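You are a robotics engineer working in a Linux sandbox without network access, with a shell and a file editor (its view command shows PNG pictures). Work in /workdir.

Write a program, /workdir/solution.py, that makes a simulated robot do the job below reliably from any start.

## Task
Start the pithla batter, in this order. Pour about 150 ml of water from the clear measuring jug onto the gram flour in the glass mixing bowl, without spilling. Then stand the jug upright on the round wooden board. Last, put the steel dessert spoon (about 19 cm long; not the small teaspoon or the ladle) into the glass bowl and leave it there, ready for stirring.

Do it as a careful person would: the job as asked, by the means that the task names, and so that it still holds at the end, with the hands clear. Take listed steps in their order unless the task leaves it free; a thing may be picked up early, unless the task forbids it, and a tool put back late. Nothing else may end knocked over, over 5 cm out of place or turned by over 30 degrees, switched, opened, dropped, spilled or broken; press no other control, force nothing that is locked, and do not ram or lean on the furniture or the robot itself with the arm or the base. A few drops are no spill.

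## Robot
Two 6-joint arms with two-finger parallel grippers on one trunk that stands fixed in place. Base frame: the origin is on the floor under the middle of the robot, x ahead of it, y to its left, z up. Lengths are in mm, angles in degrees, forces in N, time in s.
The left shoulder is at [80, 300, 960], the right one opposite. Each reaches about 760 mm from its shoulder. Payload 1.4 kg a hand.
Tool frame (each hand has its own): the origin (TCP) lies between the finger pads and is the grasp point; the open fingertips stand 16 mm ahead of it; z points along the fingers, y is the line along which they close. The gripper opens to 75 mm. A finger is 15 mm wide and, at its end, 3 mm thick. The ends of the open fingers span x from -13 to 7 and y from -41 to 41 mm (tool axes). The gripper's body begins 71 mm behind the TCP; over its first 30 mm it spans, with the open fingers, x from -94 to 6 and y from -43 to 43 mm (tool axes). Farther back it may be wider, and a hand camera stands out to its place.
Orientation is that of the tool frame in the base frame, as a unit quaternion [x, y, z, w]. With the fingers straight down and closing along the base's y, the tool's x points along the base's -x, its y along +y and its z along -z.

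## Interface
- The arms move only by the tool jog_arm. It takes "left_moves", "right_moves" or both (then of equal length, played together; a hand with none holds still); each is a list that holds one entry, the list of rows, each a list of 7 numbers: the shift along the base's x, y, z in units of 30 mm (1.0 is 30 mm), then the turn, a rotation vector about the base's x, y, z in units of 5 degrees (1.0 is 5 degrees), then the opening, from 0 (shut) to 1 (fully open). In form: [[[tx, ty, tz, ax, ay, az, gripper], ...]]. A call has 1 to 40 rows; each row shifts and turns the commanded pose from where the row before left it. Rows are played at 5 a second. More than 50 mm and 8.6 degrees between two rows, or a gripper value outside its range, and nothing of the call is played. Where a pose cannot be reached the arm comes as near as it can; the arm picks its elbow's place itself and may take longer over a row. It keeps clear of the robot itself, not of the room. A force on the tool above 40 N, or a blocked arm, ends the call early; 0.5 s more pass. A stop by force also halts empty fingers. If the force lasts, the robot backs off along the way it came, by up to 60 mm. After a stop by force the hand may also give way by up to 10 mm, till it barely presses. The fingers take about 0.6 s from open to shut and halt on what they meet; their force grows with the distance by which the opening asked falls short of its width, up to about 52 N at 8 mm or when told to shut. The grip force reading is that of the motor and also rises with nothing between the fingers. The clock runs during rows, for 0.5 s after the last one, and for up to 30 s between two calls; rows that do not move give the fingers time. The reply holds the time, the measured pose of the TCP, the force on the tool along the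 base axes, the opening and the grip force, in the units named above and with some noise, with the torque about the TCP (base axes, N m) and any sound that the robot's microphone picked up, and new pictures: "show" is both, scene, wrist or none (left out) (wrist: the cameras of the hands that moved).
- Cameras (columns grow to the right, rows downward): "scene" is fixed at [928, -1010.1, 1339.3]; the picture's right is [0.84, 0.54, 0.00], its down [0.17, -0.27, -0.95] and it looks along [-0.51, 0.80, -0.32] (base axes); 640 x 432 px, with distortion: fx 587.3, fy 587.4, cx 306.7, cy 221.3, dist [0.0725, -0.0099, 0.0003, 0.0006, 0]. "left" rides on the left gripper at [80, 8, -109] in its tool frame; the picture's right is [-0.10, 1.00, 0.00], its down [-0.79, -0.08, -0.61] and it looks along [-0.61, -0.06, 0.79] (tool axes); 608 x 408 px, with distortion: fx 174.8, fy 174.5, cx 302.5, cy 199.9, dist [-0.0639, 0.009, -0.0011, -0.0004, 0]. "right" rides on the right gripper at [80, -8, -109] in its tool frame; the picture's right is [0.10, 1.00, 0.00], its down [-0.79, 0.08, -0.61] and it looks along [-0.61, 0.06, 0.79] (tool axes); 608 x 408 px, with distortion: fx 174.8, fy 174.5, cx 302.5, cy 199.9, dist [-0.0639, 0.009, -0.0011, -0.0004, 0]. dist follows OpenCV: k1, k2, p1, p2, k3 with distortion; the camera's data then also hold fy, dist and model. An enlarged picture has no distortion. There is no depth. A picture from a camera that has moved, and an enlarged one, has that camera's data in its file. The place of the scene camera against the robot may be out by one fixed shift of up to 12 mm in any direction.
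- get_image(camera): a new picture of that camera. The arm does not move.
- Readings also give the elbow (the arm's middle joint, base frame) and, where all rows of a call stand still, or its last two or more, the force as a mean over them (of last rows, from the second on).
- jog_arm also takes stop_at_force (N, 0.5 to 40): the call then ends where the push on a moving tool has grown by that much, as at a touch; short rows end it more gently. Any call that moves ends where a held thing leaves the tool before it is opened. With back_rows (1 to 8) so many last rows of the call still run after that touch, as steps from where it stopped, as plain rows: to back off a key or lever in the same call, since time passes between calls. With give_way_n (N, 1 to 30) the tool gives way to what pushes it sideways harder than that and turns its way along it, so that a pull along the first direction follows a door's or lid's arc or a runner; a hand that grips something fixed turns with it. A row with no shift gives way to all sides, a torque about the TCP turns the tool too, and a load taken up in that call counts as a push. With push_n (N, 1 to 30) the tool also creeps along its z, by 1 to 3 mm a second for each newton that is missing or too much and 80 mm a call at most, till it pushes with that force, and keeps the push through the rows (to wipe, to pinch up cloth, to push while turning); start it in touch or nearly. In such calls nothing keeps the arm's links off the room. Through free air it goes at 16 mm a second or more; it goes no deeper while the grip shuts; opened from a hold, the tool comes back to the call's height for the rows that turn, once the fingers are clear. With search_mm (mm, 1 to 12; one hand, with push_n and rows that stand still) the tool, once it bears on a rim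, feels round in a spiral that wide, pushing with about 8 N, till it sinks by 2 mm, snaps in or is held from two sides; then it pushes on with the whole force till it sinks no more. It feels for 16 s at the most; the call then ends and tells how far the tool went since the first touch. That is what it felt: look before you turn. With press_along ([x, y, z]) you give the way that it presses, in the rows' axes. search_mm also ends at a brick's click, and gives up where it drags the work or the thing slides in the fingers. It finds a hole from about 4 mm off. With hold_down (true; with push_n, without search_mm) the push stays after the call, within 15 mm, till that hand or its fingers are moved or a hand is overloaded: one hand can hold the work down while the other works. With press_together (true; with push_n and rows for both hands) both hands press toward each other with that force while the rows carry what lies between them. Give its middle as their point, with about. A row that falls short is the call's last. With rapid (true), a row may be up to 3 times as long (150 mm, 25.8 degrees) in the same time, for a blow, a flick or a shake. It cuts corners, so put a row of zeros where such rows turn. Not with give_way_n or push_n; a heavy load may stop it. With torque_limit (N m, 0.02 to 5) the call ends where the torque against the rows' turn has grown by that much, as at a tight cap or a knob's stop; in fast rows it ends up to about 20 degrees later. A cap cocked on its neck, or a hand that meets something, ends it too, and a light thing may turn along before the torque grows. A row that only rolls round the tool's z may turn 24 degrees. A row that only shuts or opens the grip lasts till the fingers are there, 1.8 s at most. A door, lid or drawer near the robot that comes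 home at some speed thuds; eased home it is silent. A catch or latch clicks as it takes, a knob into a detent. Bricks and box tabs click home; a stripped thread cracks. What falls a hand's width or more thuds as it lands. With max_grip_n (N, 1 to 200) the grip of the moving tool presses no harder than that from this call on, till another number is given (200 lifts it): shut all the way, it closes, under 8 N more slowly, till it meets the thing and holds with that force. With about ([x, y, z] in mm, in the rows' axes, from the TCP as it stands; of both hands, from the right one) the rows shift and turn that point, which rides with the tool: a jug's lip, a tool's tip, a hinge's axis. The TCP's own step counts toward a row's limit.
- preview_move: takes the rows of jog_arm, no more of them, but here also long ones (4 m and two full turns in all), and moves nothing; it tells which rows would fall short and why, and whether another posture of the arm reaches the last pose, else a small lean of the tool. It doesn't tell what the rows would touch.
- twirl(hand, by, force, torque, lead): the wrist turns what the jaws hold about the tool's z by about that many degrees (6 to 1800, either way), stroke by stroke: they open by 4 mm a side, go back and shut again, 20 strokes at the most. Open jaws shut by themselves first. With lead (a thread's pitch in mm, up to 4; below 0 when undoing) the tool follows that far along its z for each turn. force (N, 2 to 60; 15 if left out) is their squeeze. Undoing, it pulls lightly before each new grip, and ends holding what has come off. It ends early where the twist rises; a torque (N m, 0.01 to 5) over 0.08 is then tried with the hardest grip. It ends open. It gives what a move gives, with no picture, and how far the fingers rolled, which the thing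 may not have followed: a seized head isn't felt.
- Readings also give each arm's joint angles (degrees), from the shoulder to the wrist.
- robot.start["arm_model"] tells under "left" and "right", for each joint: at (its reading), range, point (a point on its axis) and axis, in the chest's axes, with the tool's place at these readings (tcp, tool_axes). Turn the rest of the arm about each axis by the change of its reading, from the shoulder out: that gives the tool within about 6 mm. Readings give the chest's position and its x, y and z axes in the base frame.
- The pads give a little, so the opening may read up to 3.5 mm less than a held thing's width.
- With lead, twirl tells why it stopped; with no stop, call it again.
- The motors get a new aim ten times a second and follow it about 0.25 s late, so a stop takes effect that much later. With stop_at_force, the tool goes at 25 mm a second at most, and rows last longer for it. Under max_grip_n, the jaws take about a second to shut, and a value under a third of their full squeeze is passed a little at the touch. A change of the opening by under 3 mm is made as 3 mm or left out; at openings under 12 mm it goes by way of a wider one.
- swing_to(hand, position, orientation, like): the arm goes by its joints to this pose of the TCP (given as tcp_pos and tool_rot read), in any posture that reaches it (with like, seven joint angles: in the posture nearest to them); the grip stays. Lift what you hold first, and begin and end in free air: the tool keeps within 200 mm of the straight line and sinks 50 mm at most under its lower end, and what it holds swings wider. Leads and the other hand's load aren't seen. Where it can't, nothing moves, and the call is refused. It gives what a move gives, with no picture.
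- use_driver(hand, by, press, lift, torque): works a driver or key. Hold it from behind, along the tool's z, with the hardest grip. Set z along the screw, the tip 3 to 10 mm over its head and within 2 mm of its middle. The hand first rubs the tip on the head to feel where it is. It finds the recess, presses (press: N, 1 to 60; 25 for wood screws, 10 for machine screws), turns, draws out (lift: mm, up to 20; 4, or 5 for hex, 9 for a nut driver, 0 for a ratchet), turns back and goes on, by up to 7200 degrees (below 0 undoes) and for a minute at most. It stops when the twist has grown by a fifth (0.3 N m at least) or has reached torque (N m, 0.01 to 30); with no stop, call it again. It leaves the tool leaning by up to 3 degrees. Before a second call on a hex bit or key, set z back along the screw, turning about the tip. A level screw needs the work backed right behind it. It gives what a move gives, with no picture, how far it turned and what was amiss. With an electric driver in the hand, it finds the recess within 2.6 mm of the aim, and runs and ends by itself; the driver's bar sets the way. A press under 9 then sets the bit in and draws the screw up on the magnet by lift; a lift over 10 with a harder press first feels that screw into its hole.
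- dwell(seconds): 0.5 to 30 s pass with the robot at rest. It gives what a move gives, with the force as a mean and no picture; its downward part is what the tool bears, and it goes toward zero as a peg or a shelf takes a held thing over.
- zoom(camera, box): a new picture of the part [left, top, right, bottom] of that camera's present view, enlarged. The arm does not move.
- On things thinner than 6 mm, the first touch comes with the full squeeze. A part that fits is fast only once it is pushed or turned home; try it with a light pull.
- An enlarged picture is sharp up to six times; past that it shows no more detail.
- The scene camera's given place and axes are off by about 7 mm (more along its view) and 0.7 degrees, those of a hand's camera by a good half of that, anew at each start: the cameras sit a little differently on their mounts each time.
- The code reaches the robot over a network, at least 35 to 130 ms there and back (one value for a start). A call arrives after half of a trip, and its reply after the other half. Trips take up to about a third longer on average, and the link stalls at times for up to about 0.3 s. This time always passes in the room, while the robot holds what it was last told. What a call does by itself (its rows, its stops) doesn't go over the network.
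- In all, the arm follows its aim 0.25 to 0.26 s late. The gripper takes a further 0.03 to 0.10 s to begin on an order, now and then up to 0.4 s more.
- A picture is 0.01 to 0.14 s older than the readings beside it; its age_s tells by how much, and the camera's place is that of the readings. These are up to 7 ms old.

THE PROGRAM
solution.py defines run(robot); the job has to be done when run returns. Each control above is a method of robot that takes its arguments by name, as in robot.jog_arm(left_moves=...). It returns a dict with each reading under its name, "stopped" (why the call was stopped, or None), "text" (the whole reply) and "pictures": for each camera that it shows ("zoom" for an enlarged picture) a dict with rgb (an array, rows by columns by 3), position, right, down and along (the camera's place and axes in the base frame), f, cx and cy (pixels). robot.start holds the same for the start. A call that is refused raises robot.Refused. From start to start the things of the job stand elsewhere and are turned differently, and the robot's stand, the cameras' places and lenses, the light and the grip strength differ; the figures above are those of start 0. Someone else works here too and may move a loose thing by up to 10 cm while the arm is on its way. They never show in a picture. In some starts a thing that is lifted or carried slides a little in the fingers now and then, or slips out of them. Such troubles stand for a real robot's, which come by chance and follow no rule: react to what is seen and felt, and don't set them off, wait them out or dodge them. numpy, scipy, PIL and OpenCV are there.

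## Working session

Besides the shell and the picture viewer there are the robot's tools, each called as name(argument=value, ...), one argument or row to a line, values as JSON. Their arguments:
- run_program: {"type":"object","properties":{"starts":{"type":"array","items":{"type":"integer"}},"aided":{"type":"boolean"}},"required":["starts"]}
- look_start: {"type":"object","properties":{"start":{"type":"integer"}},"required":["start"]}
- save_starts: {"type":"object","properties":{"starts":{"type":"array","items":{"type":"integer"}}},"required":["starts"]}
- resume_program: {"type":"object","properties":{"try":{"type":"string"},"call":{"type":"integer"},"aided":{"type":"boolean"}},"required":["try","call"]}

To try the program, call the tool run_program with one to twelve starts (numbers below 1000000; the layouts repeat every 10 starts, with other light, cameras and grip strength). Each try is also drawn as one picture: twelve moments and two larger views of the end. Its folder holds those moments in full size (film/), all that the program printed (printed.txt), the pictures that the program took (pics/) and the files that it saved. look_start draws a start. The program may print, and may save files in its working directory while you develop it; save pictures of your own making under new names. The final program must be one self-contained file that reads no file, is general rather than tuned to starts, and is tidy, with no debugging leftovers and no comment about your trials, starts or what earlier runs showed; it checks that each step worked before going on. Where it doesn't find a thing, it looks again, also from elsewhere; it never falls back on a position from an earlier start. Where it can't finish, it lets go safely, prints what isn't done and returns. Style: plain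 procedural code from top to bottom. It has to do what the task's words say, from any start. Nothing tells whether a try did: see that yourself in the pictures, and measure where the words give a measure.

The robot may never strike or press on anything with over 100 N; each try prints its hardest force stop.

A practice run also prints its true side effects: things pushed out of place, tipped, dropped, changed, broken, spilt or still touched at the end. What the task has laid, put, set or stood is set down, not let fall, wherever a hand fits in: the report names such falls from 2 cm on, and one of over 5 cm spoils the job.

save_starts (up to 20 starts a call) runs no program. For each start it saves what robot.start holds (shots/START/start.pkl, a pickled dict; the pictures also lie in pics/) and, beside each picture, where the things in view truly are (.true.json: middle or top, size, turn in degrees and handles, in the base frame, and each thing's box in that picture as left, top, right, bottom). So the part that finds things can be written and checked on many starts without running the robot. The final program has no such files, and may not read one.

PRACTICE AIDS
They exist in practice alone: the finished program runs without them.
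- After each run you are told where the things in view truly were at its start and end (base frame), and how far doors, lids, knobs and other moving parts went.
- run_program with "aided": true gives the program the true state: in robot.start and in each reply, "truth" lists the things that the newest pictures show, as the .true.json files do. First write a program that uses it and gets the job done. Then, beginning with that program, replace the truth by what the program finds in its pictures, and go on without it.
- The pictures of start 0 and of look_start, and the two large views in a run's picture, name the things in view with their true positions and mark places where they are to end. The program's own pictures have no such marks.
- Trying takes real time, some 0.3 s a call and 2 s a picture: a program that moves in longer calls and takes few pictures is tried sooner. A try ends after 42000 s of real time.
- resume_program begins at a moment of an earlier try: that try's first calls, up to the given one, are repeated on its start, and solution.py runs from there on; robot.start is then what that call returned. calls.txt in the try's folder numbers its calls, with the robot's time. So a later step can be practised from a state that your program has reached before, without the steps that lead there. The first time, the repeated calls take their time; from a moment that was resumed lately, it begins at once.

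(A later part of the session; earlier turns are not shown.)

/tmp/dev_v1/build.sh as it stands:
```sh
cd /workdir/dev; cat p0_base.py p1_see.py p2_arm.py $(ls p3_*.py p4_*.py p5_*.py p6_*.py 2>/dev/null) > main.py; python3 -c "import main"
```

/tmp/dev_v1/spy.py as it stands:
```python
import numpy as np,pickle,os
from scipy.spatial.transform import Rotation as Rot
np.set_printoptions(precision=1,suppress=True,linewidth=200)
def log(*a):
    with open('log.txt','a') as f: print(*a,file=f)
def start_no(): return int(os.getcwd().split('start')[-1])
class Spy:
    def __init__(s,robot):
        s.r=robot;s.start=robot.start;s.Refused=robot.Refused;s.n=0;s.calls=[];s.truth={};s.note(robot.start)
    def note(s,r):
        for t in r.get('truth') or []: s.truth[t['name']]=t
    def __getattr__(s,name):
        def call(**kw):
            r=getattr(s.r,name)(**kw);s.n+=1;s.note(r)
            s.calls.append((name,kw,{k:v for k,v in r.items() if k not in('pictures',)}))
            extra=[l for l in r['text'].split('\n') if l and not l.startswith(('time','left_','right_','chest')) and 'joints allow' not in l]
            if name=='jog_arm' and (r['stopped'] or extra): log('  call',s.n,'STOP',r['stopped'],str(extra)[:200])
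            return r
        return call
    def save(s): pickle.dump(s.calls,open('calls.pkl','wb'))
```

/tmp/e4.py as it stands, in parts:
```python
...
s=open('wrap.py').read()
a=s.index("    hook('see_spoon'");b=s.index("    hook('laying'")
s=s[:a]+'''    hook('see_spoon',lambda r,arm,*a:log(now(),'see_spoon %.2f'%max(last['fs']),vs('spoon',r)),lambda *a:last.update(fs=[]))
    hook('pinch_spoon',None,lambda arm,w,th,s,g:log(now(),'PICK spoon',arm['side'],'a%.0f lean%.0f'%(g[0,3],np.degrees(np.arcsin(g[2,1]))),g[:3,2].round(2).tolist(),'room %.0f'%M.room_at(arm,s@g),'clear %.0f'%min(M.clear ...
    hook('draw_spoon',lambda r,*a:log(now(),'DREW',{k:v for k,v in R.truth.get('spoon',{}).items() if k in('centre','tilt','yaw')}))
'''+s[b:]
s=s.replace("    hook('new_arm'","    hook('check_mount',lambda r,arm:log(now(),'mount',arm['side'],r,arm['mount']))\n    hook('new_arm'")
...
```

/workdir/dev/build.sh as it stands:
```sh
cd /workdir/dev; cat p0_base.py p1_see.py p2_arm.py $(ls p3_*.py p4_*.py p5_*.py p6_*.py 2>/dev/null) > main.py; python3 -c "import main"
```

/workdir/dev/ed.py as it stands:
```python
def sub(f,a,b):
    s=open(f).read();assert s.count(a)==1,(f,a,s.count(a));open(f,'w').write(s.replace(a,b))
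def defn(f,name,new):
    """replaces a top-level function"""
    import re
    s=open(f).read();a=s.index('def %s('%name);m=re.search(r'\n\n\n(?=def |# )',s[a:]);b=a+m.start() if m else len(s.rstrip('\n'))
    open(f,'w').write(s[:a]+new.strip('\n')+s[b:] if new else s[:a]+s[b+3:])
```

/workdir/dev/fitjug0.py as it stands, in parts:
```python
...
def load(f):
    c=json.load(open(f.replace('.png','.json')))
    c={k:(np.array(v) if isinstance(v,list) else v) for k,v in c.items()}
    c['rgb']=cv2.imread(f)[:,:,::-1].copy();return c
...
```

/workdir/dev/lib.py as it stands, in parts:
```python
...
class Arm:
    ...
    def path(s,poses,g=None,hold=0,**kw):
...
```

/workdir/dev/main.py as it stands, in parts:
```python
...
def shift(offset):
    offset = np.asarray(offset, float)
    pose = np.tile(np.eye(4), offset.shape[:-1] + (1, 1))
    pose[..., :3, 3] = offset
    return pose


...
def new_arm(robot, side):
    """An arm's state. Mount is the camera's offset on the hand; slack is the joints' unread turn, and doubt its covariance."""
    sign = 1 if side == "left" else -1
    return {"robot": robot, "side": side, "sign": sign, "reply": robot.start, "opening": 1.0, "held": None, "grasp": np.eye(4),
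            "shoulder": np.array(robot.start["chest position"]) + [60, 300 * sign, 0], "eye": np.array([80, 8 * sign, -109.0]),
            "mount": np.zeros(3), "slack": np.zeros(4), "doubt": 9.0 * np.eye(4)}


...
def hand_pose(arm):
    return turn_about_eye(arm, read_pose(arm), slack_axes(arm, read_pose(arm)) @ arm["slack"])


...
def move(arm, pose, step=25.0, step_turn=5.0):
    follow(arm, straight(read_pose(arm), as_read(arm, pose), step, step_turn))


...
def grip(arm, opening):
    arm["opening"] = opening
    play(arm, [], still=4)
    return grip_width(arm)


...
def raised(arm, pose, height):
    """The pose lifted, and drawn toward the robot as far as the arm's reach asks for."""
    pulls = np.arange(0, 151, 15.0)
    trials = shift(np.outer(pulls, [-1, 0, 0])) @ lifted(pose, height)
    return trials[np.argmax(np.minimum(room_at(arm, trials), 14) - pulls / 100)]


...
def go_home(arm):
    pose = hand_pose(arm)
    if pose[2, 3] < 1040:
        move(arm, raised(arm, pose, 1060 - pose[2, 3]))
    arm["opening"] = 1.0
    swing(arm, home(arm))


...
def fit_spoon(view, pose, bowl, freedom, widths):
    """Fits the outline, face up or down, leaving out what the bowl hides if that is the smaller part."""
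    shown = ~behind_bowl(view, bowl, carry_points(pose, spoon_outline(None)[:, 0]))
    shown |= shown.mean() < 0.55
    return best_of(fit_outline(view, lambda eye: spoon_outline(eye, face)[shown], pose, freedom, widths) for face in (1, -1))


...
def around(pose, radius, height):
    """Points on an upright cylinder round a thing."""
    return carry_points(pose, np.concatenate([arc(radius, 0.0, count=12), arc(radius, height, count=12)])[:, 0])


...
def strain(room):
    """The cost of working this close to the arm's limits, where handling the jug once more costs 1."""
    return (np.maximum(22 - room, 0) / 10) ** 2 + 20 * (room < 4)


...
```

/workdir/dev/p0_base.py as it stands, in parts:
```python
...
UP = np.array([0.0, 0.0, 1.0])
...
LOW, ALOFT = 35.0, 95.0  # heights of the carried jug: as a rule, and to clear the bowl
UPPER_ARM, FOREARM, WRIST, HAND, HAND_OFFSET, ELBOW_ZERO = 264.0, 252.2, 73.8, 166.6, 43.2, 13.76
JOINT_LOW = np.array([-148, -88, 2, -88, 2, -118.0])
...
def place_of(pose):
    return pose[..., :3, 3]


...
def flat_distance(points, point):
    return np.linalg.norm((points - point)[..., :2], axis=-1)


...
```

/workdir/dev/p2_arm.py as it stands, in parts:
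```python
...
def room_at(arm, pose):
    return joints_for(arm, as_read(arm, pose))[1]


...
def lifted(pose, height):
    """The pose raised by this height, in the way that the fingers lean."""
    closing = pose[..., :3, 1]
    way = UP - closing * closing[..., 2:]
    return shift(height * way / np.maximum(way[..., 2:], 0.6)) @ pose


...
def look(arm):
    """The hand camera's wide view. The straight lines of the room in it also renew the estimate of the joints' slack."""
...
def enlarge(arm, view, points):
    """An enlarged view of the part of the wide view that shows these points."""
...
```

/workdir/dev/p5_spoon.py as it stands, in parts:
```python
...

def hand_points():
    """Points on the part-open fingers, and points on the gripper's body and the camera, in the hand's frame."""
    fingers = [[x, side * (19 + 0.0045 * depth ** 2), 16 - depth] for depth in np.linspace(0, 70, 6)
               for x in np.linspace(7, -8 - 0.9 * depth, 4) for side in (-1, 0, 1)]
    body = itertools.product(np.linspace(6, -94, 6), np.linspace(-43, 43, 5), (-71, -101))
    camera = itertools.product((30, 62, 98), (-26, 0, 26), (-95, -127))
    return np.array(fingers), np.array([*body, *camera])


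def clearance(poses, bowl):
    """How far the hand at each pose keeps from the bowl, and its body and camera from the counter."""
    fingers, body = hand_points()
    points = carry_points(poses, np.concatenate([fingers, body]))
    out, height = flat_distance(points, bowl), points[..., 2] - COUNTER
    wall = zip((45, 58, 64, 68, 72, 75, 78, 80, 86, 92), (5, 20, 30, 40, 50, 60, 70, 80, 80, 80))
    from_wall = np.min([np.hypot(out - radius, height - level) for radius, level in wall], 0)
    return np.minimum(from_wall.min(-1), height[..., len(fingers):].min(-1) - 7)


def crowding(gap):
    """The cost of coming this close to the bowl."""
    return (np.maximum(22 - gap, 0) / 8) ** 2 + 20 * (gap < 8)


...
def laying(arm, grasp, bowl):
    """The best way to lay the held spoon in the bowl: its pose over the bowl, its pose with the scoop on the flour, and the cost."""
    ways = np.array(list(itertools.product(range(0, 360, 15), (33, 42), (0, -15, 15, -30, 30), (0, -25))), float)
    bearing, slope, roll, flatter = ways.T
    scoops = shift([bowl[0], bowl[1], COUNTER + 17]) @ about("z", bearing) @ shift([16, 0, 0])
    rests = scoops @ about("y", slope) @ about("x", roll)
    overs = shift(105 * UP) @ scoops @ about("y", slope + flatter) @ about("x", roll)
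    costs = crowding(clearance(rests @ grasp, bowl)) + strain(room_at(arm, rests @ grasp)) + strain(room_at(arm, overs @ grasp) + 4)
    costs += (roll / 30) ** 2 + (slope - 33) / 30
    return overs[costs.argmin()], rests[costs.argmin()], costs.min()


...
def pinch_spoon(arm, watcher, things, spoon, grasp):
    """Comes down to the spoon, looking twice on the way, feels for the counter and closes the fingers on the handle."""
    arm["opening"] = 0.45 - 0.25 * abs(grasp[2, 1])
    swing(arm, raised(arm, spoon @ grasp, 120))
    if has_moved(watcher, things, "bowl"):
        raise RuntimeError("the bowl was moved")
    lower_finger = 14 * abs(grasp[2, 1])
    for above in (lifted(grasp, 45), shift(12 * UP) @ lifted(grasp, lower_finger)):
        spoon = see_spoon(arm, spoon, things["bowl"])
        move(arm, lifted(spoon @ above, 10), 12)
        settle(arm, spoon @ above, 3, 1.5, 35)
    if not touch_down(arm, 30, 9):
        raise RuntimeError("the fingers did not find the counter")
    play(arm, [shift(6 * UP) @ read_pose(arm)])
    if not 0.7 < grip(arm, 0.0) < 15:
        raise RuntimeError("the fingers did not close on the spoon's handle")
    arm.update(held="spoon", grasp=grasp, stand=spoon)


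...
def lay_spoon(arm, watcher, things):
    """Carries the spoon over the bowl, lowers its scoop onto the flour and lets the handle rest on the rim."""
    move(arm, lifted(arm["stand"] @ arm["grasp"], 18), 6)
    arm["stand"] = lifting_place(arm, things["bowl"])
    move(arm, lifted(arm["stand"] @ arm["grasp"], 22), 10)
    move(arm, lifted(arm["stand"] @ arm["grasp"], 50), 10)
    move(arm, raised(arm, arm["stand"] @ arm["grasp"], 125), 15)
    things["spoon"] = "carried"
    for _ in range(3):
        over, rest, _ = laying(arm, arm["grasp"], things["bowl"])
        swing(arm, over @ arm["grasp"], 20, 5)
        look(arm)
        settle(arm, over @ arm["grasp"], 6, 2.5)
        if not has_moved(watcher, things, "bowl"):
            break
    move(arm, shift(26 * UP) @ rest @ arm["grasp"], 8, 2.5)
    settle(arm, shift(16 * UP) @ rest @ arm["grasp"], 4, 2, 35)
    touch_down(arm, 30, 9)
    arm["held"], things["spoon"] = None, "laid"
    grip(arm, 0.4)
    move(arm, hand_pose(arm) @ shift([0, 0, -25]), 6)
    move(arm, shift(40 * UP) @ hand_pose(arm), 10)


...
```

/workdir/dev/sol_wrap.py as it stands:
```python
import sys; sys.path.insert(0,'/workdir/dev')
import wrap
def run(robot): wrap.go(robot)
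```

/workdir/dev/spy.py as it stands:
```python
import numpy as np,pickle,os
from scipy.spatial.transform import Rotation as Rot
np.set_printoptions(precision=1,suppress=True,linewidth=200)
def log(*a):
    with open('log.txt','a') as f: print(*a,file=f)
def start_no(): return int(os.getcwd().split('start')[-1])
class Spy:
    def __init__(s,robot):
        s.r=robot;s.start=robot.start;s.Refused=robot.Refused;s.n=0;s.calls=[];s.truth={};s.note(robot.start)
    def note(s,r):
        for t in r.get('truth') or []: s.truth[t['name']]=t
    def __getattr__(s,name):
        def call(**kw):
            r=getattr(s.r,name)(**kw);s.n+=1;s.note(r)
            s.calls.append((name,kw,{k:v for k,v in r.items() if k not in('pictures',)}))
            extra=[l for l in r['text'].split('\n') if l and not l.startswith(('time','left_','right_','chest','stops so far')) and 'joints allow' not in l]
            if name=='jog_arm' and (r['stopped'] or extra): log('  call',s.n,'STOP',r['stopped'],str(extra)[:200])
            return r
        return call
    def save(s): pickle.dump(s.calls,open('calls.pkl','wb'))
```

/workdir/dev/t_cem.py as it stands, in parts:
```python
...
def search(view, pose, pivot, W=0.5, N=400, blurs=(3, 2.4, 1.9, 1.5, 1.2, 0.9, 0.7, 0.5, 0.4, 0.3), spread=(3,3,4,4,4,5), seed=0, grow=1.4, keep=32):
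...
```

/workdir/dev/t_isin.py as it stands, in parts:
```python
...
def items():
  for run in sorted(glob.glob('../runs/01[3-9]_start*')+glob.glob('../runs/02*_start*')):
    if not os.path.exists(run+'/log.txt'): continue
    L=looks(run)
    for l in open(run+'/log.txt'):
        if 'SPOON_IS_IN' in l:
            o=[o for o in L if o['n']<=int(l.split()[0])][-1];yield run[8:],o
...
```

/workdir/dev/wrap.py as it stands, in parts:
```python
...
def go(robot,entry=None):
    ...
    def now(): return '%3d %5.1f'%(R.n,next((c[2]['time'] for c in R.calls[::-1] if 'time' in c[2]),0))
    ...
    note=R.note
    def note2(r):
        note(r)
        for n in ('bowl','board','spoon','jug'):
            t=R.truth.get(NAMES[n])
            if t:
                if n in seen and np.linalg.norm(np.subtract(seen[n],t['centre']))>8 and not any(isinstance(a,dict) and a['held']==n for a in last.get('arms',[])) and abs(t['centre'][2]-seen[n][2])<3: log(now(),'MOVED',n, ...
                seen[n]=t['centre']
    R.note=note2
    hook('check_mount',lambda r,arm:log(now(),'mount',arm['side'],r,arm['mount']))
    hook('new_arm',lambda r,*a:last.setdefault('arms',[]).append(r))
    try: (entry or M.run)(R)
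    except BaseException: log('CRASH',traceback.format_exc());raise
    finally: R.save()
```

View /workdir/pics/a.png

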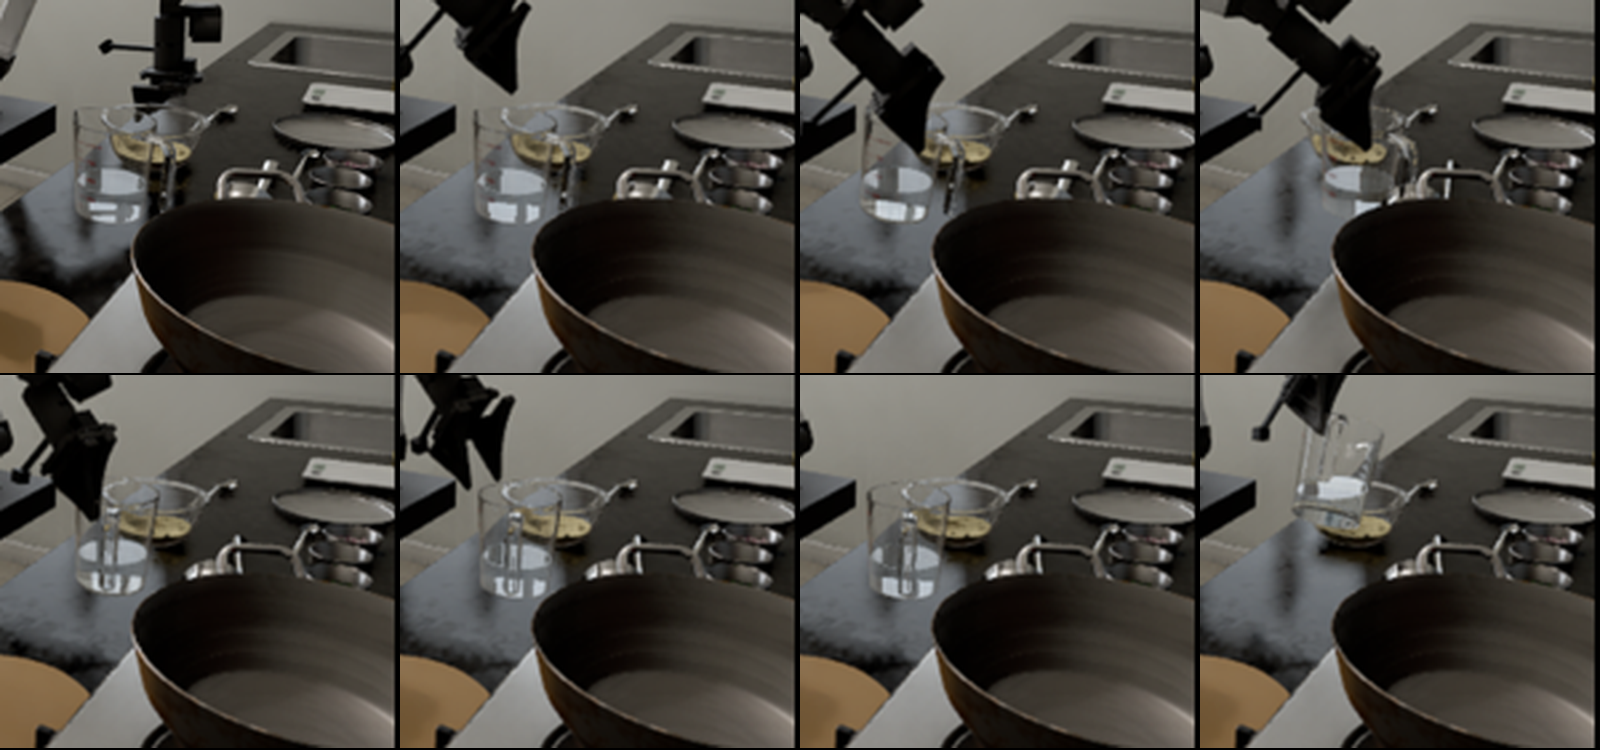

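```bash
cd /workdir; sed -n 226,262p runs/029_start70/calls.txt | tr '\n' ';'; cat > dev/x_probe.py <<'E'
import numpy as np
from PIL import Image
def shot(robot,tag,box=(300,130,470,270),hands=()):
    import main as M
    from spy import log
    r=robot.zoom(camera='scene',box=list(box));Image.fromarray(r['pictures']['zoom']['rgb']).save('z_%s.png'%tag)
    for h in hands:
        r=robot.get_image(camera=h);Image.fromarray(r['pictures'][h]['rgb']).save('w_%s_%s.png'%(tag,h))
    log(tag,[(n[:9],t['centre'],t['yaw'],t.get('tilt')) for n,t in robot.truth.items() if n in('spoon','glass mixing bowl','measuring jug','ladle')])
def entry(robot):
    import main as M
    from spy import log
    arm=M.new_arm(robot,'left');arm['opening']=0.0
    log({k:v for k,v in robot.start.items() if k.startswith('left')})
    shot(robot,'0',hands=('left','right'))
    M.grip(arm,0.4);shot(robot,'1',hands=('left',))
    M.move(arm,M.hand_pose(arm)@M.shift([0,0,-25]),6);shot(robot,'2')
    M.move(arm,M.shift(40*M.UP)@M.hand_pose(arm),10);shot(robot,'3')
    pose=M.hand_pose(arm);M.move(arm,M.raised(arm,pose,1060-pose[2,3]));shot(robot,'4')
    M.go_home(arm);shot(robot,'5')
E
cat > solution.py <<'E'
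import sys; sys.path.insert(0,'/workdir/dev')
import wrap,x_probe
def run(robot): wrap.go(robot,x_probe.entry)
E
```

```text
226 245.0 s jog_arm;227 246.7 s jog_arm;228 251.1 s jog_arm;229 251.9 s jog_arm;230 253.0 s jog_arm;231 253.8 s jog_arm;232 254.2 s zoom;233 257.0 s jog_arm;234 258.2 s jog_arm;235 259.1 s jog_arm;236 259.8 s jog_arm;237 260.6 s jog_arm;238 261.4 s jog_arm;239 262.1 s jog_arm;240 262.9 s jog_arm;241 263.6 s jog_arm;242 264.4 s jog_arm;243 265.2 s jog_arm;244 265.9 s jog_arm;245 266.7 s jog_arm;246 267.5 s jog_arm;247 268.2 s jog_arm;248 269.0 s jog_arm;249 269.8 s jog_arm;250 270.5 s jog_arm;251 272.1 s jog_arm;252 274.2 s jog_arm;253 275.5 s jog_arm;254 277.4 s jog_arm;255 280.6 s jog_arm;256 281.3 s jog_arm;257 281.7 s zoom;258 284.1 s jog_arm;259 284.9 s jog_arm;260 285.1 s zoom;261 287.7 s jog_arm;
```

resume_program(
  try="029_start70",
  call=251,
  aided=true,
)

```text
start 70: the program ran to its end; ended at 283 s after 14 calls; force stops 0; side effects: none; picture: runs/030_start70/film.png
truly, at the start (base frame, mm): measuring jug middle [533.0, -189.0, 922.0], turned 88.0 degrees; glass mixing bowl middle [466.0, 46.0, 890.0], turned 10.0 degrees; round rolling board middle [512.0, -496.0, 861.0], turned 132.0 degrees; spoon middle [522.0, 350.0, 859.0], turned 158.0 degrees; teaspoon middle [728.0, 208.0, 857.0], turned 88.0 degrees; spice box lid middle [745.0, 403.0, 857.0], turned -90.0 degrees; big burner knob middle [656.0, -440.0, 906.0], turned to 0.0 degrees (shut 0.0, open 170.0); kitchen scale tare button middle [682.0, 594.0, 869.0], slid to -0.0 (shut 0.0, open 2.0); chopped onion bowl middle [800.0, 193.0, 868.0], turned -90.0 degrees; pot cupboard drawer middle [670.0, -140.0, 726.0], slid to 0.0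 (shut 0.0, open 575.0); top brown cabinet drawer middle [671.0, 600.0, 728.0], slid to 0.0 (shut 0.0, open 575.0); chopped green chilli bowl middle [795.0, 98.0, 868.0], turned -90.0 degrees
truly, at the end (base frame, mm): measuring jug middle [493.0, -496.0, 944.0], turned -132.0 degrees; glass mixing bowl middle [465.0, 50.0, 890.0], turned 11.0 degrees; round rolling board middle [512.0, -496.0, 861.0], turned 132.0 degrees; spoon middle [468.0, 16.0, 907.0], turned 97.0 degrees
truly, parts that move: big burner knob turns from 0 (shut) to 170 (open) degrees: 0 at the start, 0 to 0 on the way, 0 at the end; kitchen scale tare button slides from 0 (shut) to 2 (open) mm: -0 at the start, -0 to -0 on the way, -0 at the end; pot cupboard drawer slides from 0 (shut) to 575 (open) mm: 0 at the start, 0 to 0 on the way, 0 at the end; top brown cabinet drawer slides from 0 (shut) to 575 (open) mm: 0 at the start, 0 to 0 on the way, 0 at the end; small burner knob turns from 0 (shut) to 170 (open) degrees: 0 at the start, 0 to 0 on the way, 0 at the end; second brown cabinet drawer slides from 0 (shut) to 575 (open) mm: 0 at the start, 0 to 0 on the way, 0 at the end
```

```bash
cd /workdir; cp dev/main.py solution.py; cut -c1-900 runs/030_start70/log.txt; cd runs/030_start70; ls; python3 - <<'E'
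from PIL import Image
out=Image.new('RGB',(1620,730))
for k in range(6):
    out.paste(Image.open('z_%d.png'%k).resize((540,365)),(540*(k%3),365*(k//3)))
out.save('/workdir/pics/a.png')
E
```

```text
{'left_tcp_pos': [465.4, 34.1, 884.2], 'left_tool_rot': [0.623, 0.622, -0.326, 0.344], 'left_ft_force': [-0.4, -0.6, 3.2], 'left_mean force': [-0.05, -0.27, 2.94], 'left_wrist_torque': [-0.04, 0.04, -0.02], 'left_grip_width': 30.2, 'left_gripper_force': 0.5, 'left_joint angles': [20.6, 32.8, 0.0, 95.6, 21.9, 39.2, -55.2], 'left_elbow': [211.9, 243.1, 1181.9], "left joints allow a turn about the tool's z of": [60.0, -180.0]}
0 [('measuring', [493.0, -496.0, 944.0], -132.0, 0), ('glass mix', [466.0, 46.0, 890.0], 10.0, 0), ('spoon', [465.0, 13.0, 907.0], 89.0, 36), ('ladle', [700.0, -7.0, 894.0], -86.0, 0)]
1 [('measuring', [493.0, -496.0, 944.0], -132.0, 0), ('glass mix', [466.0, 46.0, 890.0], 10.0, 0), ('spoon', [465.0, 13.0, 907.0], 89.0, 36), ('ladle', [700.0, -7.0, 894.0], -86.0, 0)]
2 [('measuring', [493.0, -496.0, 944.0], -132.0, 0), ('glass mix', [466.0, 47.0, 891.0], 10.0, 0), ('spoon', [466.0, 21.0, 910.0], 94.0, 35), ('ladle', [700.0, -7.0, 894.0], -86.0, 0)]
3 [('measuring', [493.0, -496.0, 944.0], -132.0, 0), ('glass mix', [465.0, 50.0, 890.0], 11.0, 0), ('spoon', [468.0, 16.0, 907.0], 97.0, 34), ('ladle', [700.0, -7.0, 894.0], -86.0, 0)]
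4 [('measuring', [493.0, -496.0, 944.0], -132.0, 0), ('glass mix', [465.0, 50.0, 890.0], 11.0, 0), ('spoon', [468.0, 16.0, 907.0], 97.0, 34), ('ladle', [700.0, -7.0, 894.0], -86.0, 0)]
5 [('measuring', [493.0, -496.0, 944.0], -132.0, 0), ('glass mix', [465.0, 50.0, 890.0], 11.0, 0), ('spoon', [468.0, 16.0, 907.0], 97.0, 34), ('ladle', [700.0, -7.0, 894.0], -86.0, 0)]
calls.pkl
calls.txt
film
film.png
log.txt
main_used.py
pics
printed.txt
solution.py
w_0_left.png
w_0_right.png
w_1_left.png
z_0.png
z_1.png
z_2.png
z_3.png
z_4.png
z_5.png
```

View /workdir/pics/a.png

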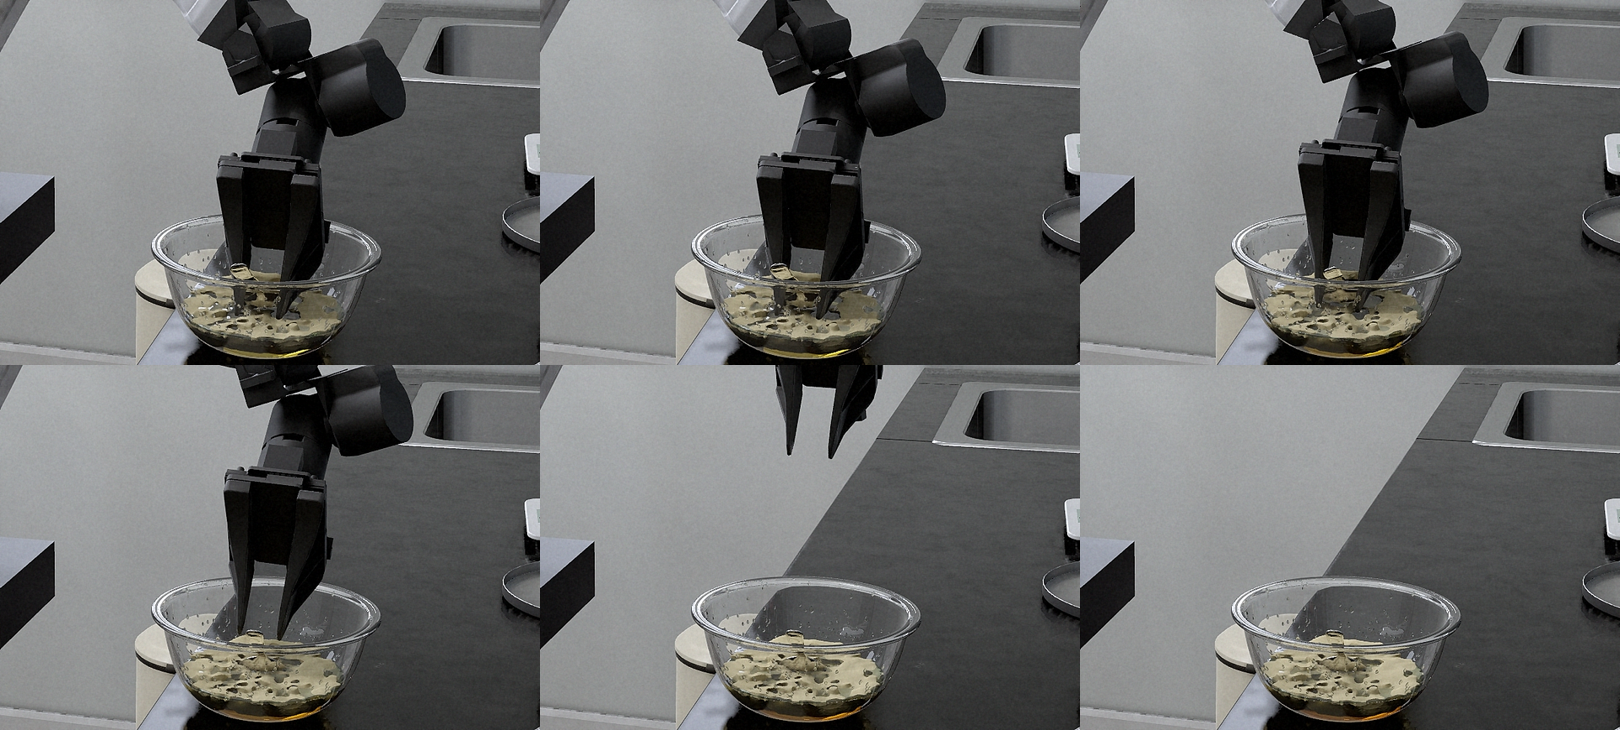

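```bash
cd /workdir; python3 - <<'E'
import re,glob,numpy as np
for f in sorted(glob.glob('runs/0[12][0-9]_start*/log.txt')):
    if int(f[5:8])<16: continue
    out=[]
    for l in open(f):
        m=re.search(r'(see_spoon|spot \w spoon).*\((-?\d+),(-?\d+),(\d+)\)(-?\d+) d\((-?\d+),(-?\d+)\)',l)
        if m:
            y=np.radians(int(m[5]));d=np.array([int(m[6]),int(m[7])]);out.append('%s%+.0f/%+.0f'%('' if m[1][1]=='e' else 'F',d@[np.cos(y),np.sin(y)],d@[-np.sin(y),np.cos(y)]))
        m=re.search(r'PICK spoon (\w)\w+ (a\S+) (lean\S+) \[(\S+),',l)
        if m: out.append('[%s %s %s]'%(m[2],m[3],m[4]))
        m=re.search(r'touch (\w+) from (\d+) to (\d+) thing z (\d+).* w(\S+)',l)
        if m and out: out.append('T%s %s>%s z%s w%s'%(m[1][0],m[2],m[3],m[4],m[5]))
    if out: print(f[5:16],' '.join(out))
E
```

```text
016_start11 F+1/+1 [a-140 lean0 0.64] -2/+2 F+0/+6 F+2/+7 [a-66 lean-12 0.09] -5/+4 -6/+4 TT 941>921 z862 w1.6
016_start14 F+2/-7 [a-66 lean-36 0.26] -7/+4 -4/-1 TT 876>872 z860 w1.4 F-4/-5 [a-52 lean-36 -0.09] -5/+0 -6/-3 TT 878>875 z863 w2.0 F-4/-6 [a-52 lean0 0.57] -3/-9 -5/-10 TT 929>910 z867 w5.3
016_start18 F+1/-6 [a-140 lean0 0.64] +4/-10 +2/-11 TT 884>869 z856 w10.8 F+7/-7 [a-140 lean0 0.64] +3/-8 +1/-7 TT 892>871 z857 w11.0 F+1/-3 [a-82 lean0 0.57] +7/-7 F+0/-4 [a-82 lean-12 0.57] +13/-8 +2/-5 TT 951>930 z862 w6.9
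016_start26 F+2/+4 [a-140 lean0 0.64] +3/+5 +2/+4 TT 880>865 z851 w11.0 F+3/+6 [a-82 lean12 0.57] +4/+6 +1/+7 TT 947>923 z856 w7.2
016_start4/ F+1/-7 [a-140 lean0 0.64] -4/-6 F-1/-6 [a-140 lean0 0.64] -7/-12 -8/-12 TT 884>870 z856 w11.0 F-3/-4 [a-82 lean-12 0.57] -5/-7 -8/-8 TT 944>920 z861 w7.2
016_start8/ F+1/-6 [a-140 lean0 0.64] +4/-11 +1/-12 TT 883>870 z858 w10.8 F+2/-5 [a-82 lean-12 0.57] +2/-7 -0/-4 TT 947>929 z861 w1.6
017_start30 F-4/-1 [a-52 lean0 -0.26] -1/+4 F-3/+1 [a-82 lean0 -0.26] -1/+5 -3/+4 F-4/-1 [a-82 lean0 -0.26] -2/+3 -2/+6 TT 945>931 z868 w8.4
017_start31 F+0/+1 [a-82 lean12 0.57] +12/+6 +12/+5 TF 950>920 z853 w6.3
017_start32 F-6/+3 [a-52 lean0 -0.26] -2/-5 -1/-3 TT 931>906 z856 w6.1
017_start33 F+0/-9 [a-52 lean12 0.09] -3/-7 -3/-8 TT 924>909 z866 w1.4
017_start35 F+1/-5 [a-66 lean0 0.57] +2/-2 +6/-1 TT 933>911 z861 w1.9
017_start39 F-1/+6 [a-52 lean0 0.57] +0/+4 +15/+4 F-0/+6 [a-52 lean0 0.09] F+1/+8 [a-52 lean0 0.09] -7/-6 -10/-8 TT 924>911 z867 w6.1
017_start58 F+1/-5 [a-82 lean0 0.57] +4/-6 F+2/-5 [a-52 lean-36 -0.26] +4/-4 +2/-2 TT 882>881 z867 w1.9 F+0/-4 [a-82 lean0 0.57] +10/-7 +16/-9 TT 945>920 z854 w6.1
021_start40 F-3/-2 [a-52 lean0 -0.26] -2/+1 -2/+2 TT 932>909 z859 w5.9
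021_start41 F+0/+3 [a-82 lean12 0.57] -0/+4 -1/+4 TF 951>921 z854 w6.8
021_start43 F-0/-9 [a-52 lean12 0.09] -4/-6
021_start44 F+1/-6 [a-52 lean0 0.57] +7/-8 -4/-7
021_start45 F+1/-5 [a-66 lean0 0.57] +4/-0 F+1/-6 [a-66 lean0 0.57] +4/-1 +13/-3 TT 934>909 z861 w5.2
021_start46 F+7/+7 [a-82 lean0 0.57] +8/+6 F+6/+7 [a-82 lean0 0.57] +14/+7 +24/+11 TF 953>920 z854 w5.9
021_start49 F-1/+3 [a-52 lean0 0.57] -0/+4 -3/+4 TT 926>905 z862 w5.5
021_start58 F+0/-4 [a-82 lean0 0.57] +2/-6 -0/-5 TT 948>925 z858 w7.3
024_start43 F+3/+3 [a-66 lean12 -0.64] +9/+2 +1/+3 TT 882>866 z849 w6.2 F+1/+6 [a-52 lean0 -0.09] +8/-1 +6/-3 TT 925>906 z862 w5.2
028_start69 F-2/+7 [a-52 lean0 0.57] -0/+4 +16/+4 TT 928>904 z861 w5.7
```

```bash
cd /workdir
cat > dev/t_slips.py <<'E'
import sys,pickle,glob,numpy as np
np.set_printoptions(precision=0,suppress=True)
for f in sorted(glob.glob('/workdir/runs/0*/calls.pkl')):
    try: C=pickle.load(open(f,'rb'))
    except Exception: continue
    for i,(n,k,r) in enumerate(C):
        if n=='jog_arm' and r.get('stopped') and ('left the' in r['stopped'] or 'leave' in r['stopped'] or 'slip' in r['stopped'] or 'held' in r['stopped']):
            s='left' if 'left_moves' in k else 'right';prev=[c[2] for c in C[:i] if s+'_tcp_pos' in c[2]][-1]
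            def tr(cs):
                for j,c in cs:
                    for t in c[2].get('truth') or []:
                        if t['name']=='measuring jug': return j,t['centre'],t['yaw'],t['tilt']
            rows=np.array(k[s+'_moves'][0])
            print(f[14:25],i+1,r['stopped'][:40],s[0],'w',prev[s+'_grip_width'],'from',np.array(prev[s+'_tcp_pos']),'to',np.array(r[s+'_tcp_pos']),'cmd',rows[:,:3].sum(0)*30,rows[:,3:6].sum(0)*5,len(rows),'dt %.1f'%(r['time']-prev['time']))
            print('     before',tr(list(enumerate(C[:i],1))[::-1]),'at',tr([(i+1,C[i])]),'after',tr(list(enumerate(C,1))[i+1:]))
E
python3 dev/t_slips.py
```

```text
013_start2/ 82 stopped in row 7 (right hand): the held  r w 7.9 from [ 465. -194.  971.] to [ 495. -184. 1078.] cmd [17.  7. 83.] [ 2. -4. -2.] 7 dt 3.0
     before (81, [474.0, -152.0, 927.0], -70.0, 6) at (82, [480.0, -168.0, 922.0], -55.0, 0) after (83, [480.0, -168.0, 922.0], -55.0, 0)
015_start18 124 stopped in row 4 (left hand): the held t l w 7.1 from [472.  95. 898.] to [475.  92. 953.] cmd [  5.  -0. 100.] [-1. -3. -0.] 7 dt 1.8
     before (123, [524.0, -254.0, 922.0], -8.0, 0) at (124, [524.0, -254.0, 922.0], -8.0, 0) after (125, [524.0, -254.0, 922.0], -8.0, 0)
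015_start18 170 stopped in row 5 (left hand): the held t l w 7.1 from [511.  94. 896.] to [516. 103. 970.] cmd [  2.  18. 103.] [-1. -2. -0.] 7 dt 2.2
     before (169, [524.0, -254.0, 922.0], -8.0, 0) at (170, [524.0, -254.0, 922.0], -8.0, 0) after (171, [524.0, -254.0, 922.0], -8.0, 0)
017_start30 87 stopped in row 4 (right hand): the held  r w 3.1 from [ 492. -351.  999.] to [ 505. -358. 1070.] cmd [13. -8. 91.] [ 2. -1.  8.] 7 dt 2.8
     before (86, [490.0, -308.0, 925.0], -43.0, 2) at (87, [499.0, -305.0, 924.0], 114.0, 3) after (88, [528.0, -324.0, 922.0], 130.0, 0)
017_start30 361 stopped in row 7 (left hand): the held t l w 8.4 from [528. 395. 898.] to [514. 384. 988.] cmd [-17. -15.  98.] [ 0. -2. -0.] 7 dt 2.3
     before (360, [498.0, -509.0, 944.0], -119.0, 0) at (361, [498.0, -509.0, 944.0], -119.0, 0) after (362, [498.0, -509.0, 944.0], -119.0, 0)
017_start34 224 stopped in row 7 (right hand): the held  r w 7.2 from [ 428. -170.  986.] to [ 447. -161. 1085.] cmd [10.  1. 84.] [ 3. -4. -1.] 7 dt 3.0
     before (223, [442.0, -134.0, 929.0], -71.0, 5) at (224, [398.0, -238.0, 899.0], -37.0, 86) after (225, [403.0, -236.0, 898.0], -36.0, 86)
017_start35 212 stopped in row 7 (right hand): the held  r w 6.5 from [494. -10. 990.] to [ 511.   -1. 1089.] cmd [10.  5. 87.] [ 4. -3. -0.] 7 dt 3.0
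     before (211, [446.0, 14.0, 928.0], -135.0, 5) at (212, [518.0, -33.0, 926.0], -76.0, 3) after (213, [489.0, 24.0, 930.0], 155.0, 16)
017_start39 276 stopped in row 7 (left hand): the held t l w 5.7 from [457. 423. 900.] to [430. 423. 977.] cmd [-40.   2.  99.] [ 1. -2.  0.] 8 dt 1.8
     before (275, [522.0, -332.0, 944.0], -97.0, 0) at (276, [522.0, -332.0, 944.0], -97.0, 0) after (277, [522.0, -332.0, 944.0], -97.0, 0)
021_start42 219 stopped in row 18 (right hand): the held r w 7.0 from [ 472. -202. 1057.] to [ 588.  -26. 1096.] cmd [108. 203.  21.] [-29. -19.  27.] 19 dt 4.8
     before (218, [488.0, -157.0, 1013.0], -74.0, 2) at (219, [523.0, -98.0, 898.0], -103.0, 86) after (220, [523.0, -98.0, 898.0], -103.0, 86)
021_start44 282 stopped in row 7 (left hand): the held t l w 5.5 from [412. 271. 917.] to [ 419.  272. 1012.] cmd [ 5.  3. 94.] [-0. -2.  0.] 7 dt 2.4
     before (281, [447.0, -507.0, 944.0], -131.0, 0) at (282, [447.0, -507.0, 944.0], -131.0, 0) after (283, [447.0, -507.0, 944.0], -131.0, 0)
```

```bash
cd /workdir/dev; python3 - <<'E'
from ed import *
f='p5_spoon.py'
defn(f,'hand_points','''
def hand_points(opening):
    """Points on the fingers, and points on the gripper's body and the camera, in the hand's frame."""
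    fingers = [[x, side * (2 + 37.5 * opening + 0.0045 * depth ** 2), 16 - depth] for depth in np.linspace(0, 70, 6)
               for x in np.linspace(7, -8 - 0.9 * depth, 4) for side in (-1, 0, 1)]
    body = itertools.product(np.linspace(6, -94, 6), np.linspace(-43, 43, 5), (-71, -101))
    camera = itertools.product((30, 62, 98), (-26, 0, 26), (-95, -127))
    return np.array(fingers), np.array([*body, *camera])
''')
sub(f,'def clearance(poses, bowl):','def clearance(poses, bowl, opening=0.45):')
sub(f,'fingers, body = hand_points()','fingers, body = hand_points(opening)')
sub(f,'crowding(clearance(rests @ grasp, bowl)) + strain(room_at(arm, rests @ grasp)) + strain(room_at(arm, overs @ grasp) + 4)\n    costs += (roll / 30) ** 2 + (slope - 33) / 30',
      'strain(room_at(arm, rests @ grasp)) + strain(room_at(arm, overs @ grasp) + 4)\n    costs += crowding(clearance(rests @ grasp, bowl, PAST_SCOOP)) + (roll / 30) ** 2 + (slope - 33) / 30')
defn(f,'see_spoon','''
def see_spoon(arm, expected, bowl, lengthwise):
    """The pose of the spoon on the counter, from close by. Lengthwise is how far it may lie along itself from where it is expected."""
    wide = look(arm)
    view = enlarge(arm, wide, around(expected @ shift([-63, 0, 0]), 110, 15))
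    spoon, match = fit_spoon(view, expected, bowl, (lengthwise, 12, 3, 0.3, 0.3, 4), (8, 6, 4, 3, 2, 1.5, 1, 0.7))
    if match < 0.5 or flat_distance(place_of(spoon), place_of(expected)) > 18:
        raise RuntimeError("the spoon was not where it was expected")
    return spoon
''')
sub(f,'''    for above in (lifted(grasp, 45), shift(12 * UP) @ lifted(grasp, lower_finger)):
        spoon = see_spoon(arm, spoon, things["bowl"])
''','''    for above, lengthwise in ((lifted(grasp, 45), 12), (shift(12 * UP) @ lifted(grasp, lower_finger), 0)):
        spoon = see_spoon(arm, spoon, things["bowl"], lengthwise)
''')
sub(f,'    grip(arm, 0.4)\n','    grip(arm, PAST_SCOOP)\n')
sub('p0_base.py','UPPER_ARM, FOREARM,','PAST_SCOOP = 0.7  # an opening of the fingers in which the spoon\'s scoop cannot catch\nUPPER_ARM, FOREARM,')
E
sh build.sh
cat > t_low.py <<'E'
import sys,pickle,glob,numpy as np
for f in sorted(sum((glob.glob('/workdir/runs/%s/calls.pkl'%a) for a in sys.argv[1:]),[])):
    C=pickle.load(open(f,'rb'));o=[]
    for i,(n,k,r) in enumerate(C,1):
        if n!='jog_arm': continue
        s='left' if 'left_moves' in k else 'right';rows=np.array(k[s+'_moves'][0])
        t=[t for t in r.get('truth') or [] if t['name']=='measuring jug']
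        if t and 2<r[s+'_grip_width']<9 and rows[0,6]==0 and len(rows)>3 and np.abs(rows[:,:6]).max()>0 and t[0]['centre'][2]<1000 and t[0]['tilt']<9 and r[s+'_tcp_pos'][2]>960: o.append('%s%d/%d'%('*' if np.abs(rows[:,:2]).sum()>1.2 or abs(rows[:,5].sum())>3 else '',t[0]['centre'][2]-922,t[0]['tilt']))
    print(f[14:25],' '.join(o))
E
python3 t_low.py '021*' '028*'; grep -n "see_spoon" ../runs/028_start69/log.txt | head -3; cat t_sp3.py | head -20
```

```text
021_start40 6/6 *18/2 *29/4 *42/3 *48/1 *56/2 26/1 5/5 48/1 *52/1 *51/1 *60/1 *55/4 22/0 *22/0
021_start41 2/3 *66/4 *32/1 *9/3 *26/2 7/6 *19/3 *51/1 *66/1 *59/1 22/0 *22/0 22/0
021_start42 3/4 *20/1 *23/4 *30/6 *52/5 5/6 22/1 7/7
021_start43 1/1 *24/1 *24/4 *34/3 *32/3 4/5 *37/0 *16/3 *30/3 9/5 27/2 35/0 13/4 *36/2 *62/2 *58/1 *59/3
021_start44 8/5 *19/2 *20/4 *27/5 *30/3 11/6 26/0 *27/3 *47/3 *48/2 *43/2
021_start45 2/2 *17/2 *23/4 *41/3 5/4 35/1 *17/2 *32/2 *31/2 7/6 *31/2 *35/3 *49/2 *64/1 *57/1 22/0 *22/0
021_start46 6/6 *10/4 *23/5 *57/3 5/5 36/3 *21/1 6/6 45/0 *27/1 *45/1 *46/2 *53/1 22/0 *22/0 22/0
021_start49 11/3 *31/1 *23/3 *27/5 *46/3 *52/2 4/5 44/1 *51/2 *56/2 *63/2 *60/1 *22/0 *22/0
021_start58 10/1 24/2 *36/0 *49/1 *50/1 *55/1 *54/0 22/0 *22/0
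028_start69 57/1 *53/1 *52/1 *59/2 *61/1 *22/0 *22/0
49:126 202.6 see_spoon 0.74 (481,394,856)-60 d(3,2)0
50:130 206.9 see_spoon 0.76 (490,380,858)-61 d(11,-12)-1
from rl import *
from multiprocessing import Pool
def one(o):
    v,Z=V(o);t=TP(o,'spoon');b=np.array([*o['truth']['glass mixing bowl']['centre'][:2],850.]);out=[]
    ts=o['truth']['spoon'];flat=ts['centre'][2]<865 and ts['centre'][2]>850
    ok=lambda p:flat and flat_distance(place_of(p),place_of(t))<22
    for z in Z:
        pl=places_in(z,(540,100),220,600,{})
        if len(pl)<10: continue
        p,m=spoon_in(z,pl,b);S=spoon_outline(None)[:,0];h=behind_bowl(z,b,carry_points(p,S))
        ms=max((outline_match(z,*place_outline(z,lambda e:spoon_outline(e,f),p)) for f in(1,-1)),key=np.mean)
        out.append((o['run'][-11:],o['n'],round(float(m),2),bool(ok(p)),'scoop %.2f handle %.2f hid %.2f'%(ms[S[:,0]>-30].mean(),ms[(S[:,0]<-30)].mean(),h.mean()),(place_of(p)-b)[:2].round().tolist(),'far %.0f'%np.linalg.norm(z['eye']-place_of(p))))
    return out
if __name__=='__main__':
    O=[]
    for r in sorted(sum((glob.glob('/workdir/runs/%s_start*'%k) for k in('015','016','017','021','023','024')),[])):
        O+=[o for w in('spot l spoon','spot r spoon') for o in tagged(r,w) if 'spoon' in o['truth'] and (o['n']<75 or '023' not in r) and (o['n']<420 or '021_start44' not in r)]
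    R=sum(Pool(2).map(one,O),[])
    for r in sorted([r for r in R if r[3]],key=lambda r:r[2])[:10]: print(*r)
    for r in sorted([r for r in R if not r[3]],key=lambda r:-r[2])[:10]: print(*r)
```

```bash
cd /workdir; python3 - <<'E'
import re
s=open('dev/wrap.py').read()
if 'LADLE' not in s:
    s=s.replace("    R.note=note2\n","""    def note3(r):
        note2(r);t=R.truth.get('ladle')
        if t:
            v=np.array([*t['centre'],t['yaw']])
            if 'lad' not in last or np.abs(v-last['lad']).max()>1.5: log(now(),'LADLE',v,'jug',{k:x for k,x in R.truth.get('measuring jug',{}).items() if k in('centre','yaw','tilt')});last['lad']=v
    R.note=note3
""")
    open('dev/wrap.py','w').write(s)
E
cp dev/sol_wrap.py solution.py; sed -n 38,46p runs/029_start85/calls.txt
```

```text
38 43.2 s jog_arm
39 45.0 s jog_arm
40 47.5 s jog_arm
41 49.0 s jog_arm
42 51.8 s jog_arm
43 52.5 s jog_arm
44 52.8 s zoom
45 53.6 s jog_arm
46 54.0 s zoom
```

resume_program(
  try="029_start85",
  call=43,
  aided=true,
)

```text
start 85: the program ran to its end; ended at 367 s after 304 calls; force stops 0; side effects: ladle was pushed out of place; picture: runs/031_start85/film.png
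truly, at the start (base frame, mm): measuring jug middle [485.0, 5.0, 922.0], turned -15.0 degrees; glass mixing bowl middle [453.0, 234.0, 890.0], turned 97.0 degrees; round rolling board middle [503.0, -381.0, 861.0], turned -49.0 degrees; spoon middle [479.0, 517.0, 859.0], turned 81.0 degrees; teaspoon middle [678.0, 353.0, 857.0], turned 88.0 degrees; big burner knob middle [606.0, -440.0, 906.0], turned to 0.0 degrees (shut 0.0, open 170.0); top brown cabinet drawer middle [621.0, 600.0, 728.0], slid to 0.0 (shut 0.0, open 575.0); spice box lid middle [695.0, 548.0, 857.0], turned -90.0 degrees; chopped onion bowl middle [750.0, 338.0, 868.0], turned -90.0 degrees; pot cupboard drawer middle [620.0, -140.0, 726.0], slid to 0.0 (shut 0.0, open 575.0); chopped green chilli bowl middle [745.0, 243.0, 868.0], turned -90.0 degrees; kitchen scale tare button middle [632.0, 739.0, 869.0], slid to -0.0 (shut 0.0, open 2.0); second brown cabinet drawer middle [621.0, 600.0, 584.0], slid to 0.0 (shut 0.0, open 575.0); ladle middle [650.0, 138.0, 894.0], turned -86.0 degrees
truly, at the end (base frame, mm): measuring jug middle [502.0, -370.0, 944.0], turned 128.0 degrees; glass mixing bowl middle [453.0, 234.0, 890.0], turned 97.0 degrees; round rolling board middle [503.0, -381.0, 861.0], turned -49.0 degrees; spoon middle [424.0, 257.0, 908.0], turned -43.0 degrees; big burner knob middle [606.0, -440.0, 906.0], turned to 0.0 degrees (shut 0.0, open 170.0)
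truly, parts that move: big burner knob turns from 0 (shut) to 170 (open) degrees: 0 at the start, 0 to 0 on the way, 0 at the end; top brown cabinet drawer slides from 0 (shut) to 575 (open) mm: 0 at the start, 0 to 0 on the way, 0 at the end; pot cupboard drawer slides from 0 (shut) to 575 (open) mm: 0 at the start, 0 to 0 on the way, 0 at the end; kitchen scale tare button slides from 0 (shut) to 2 (open) mm: -0 at the start, -0 to -0 on the way, -0 at the end; second brown cabinet drawer slides from 0 (shut) to 575 (open) mm: 0 at the start, 0 to 0 on the way, 0 at the end; small burner knob turns from 0 (shut) to 170 (open) degrees: 0 at the start, 0 to 0 on the way, 0 at the end
Mishap: the jug slipped out of the fingers.
Done: 140 ml are poured, the jug stands on the board and the spoon is in the bowl.
```

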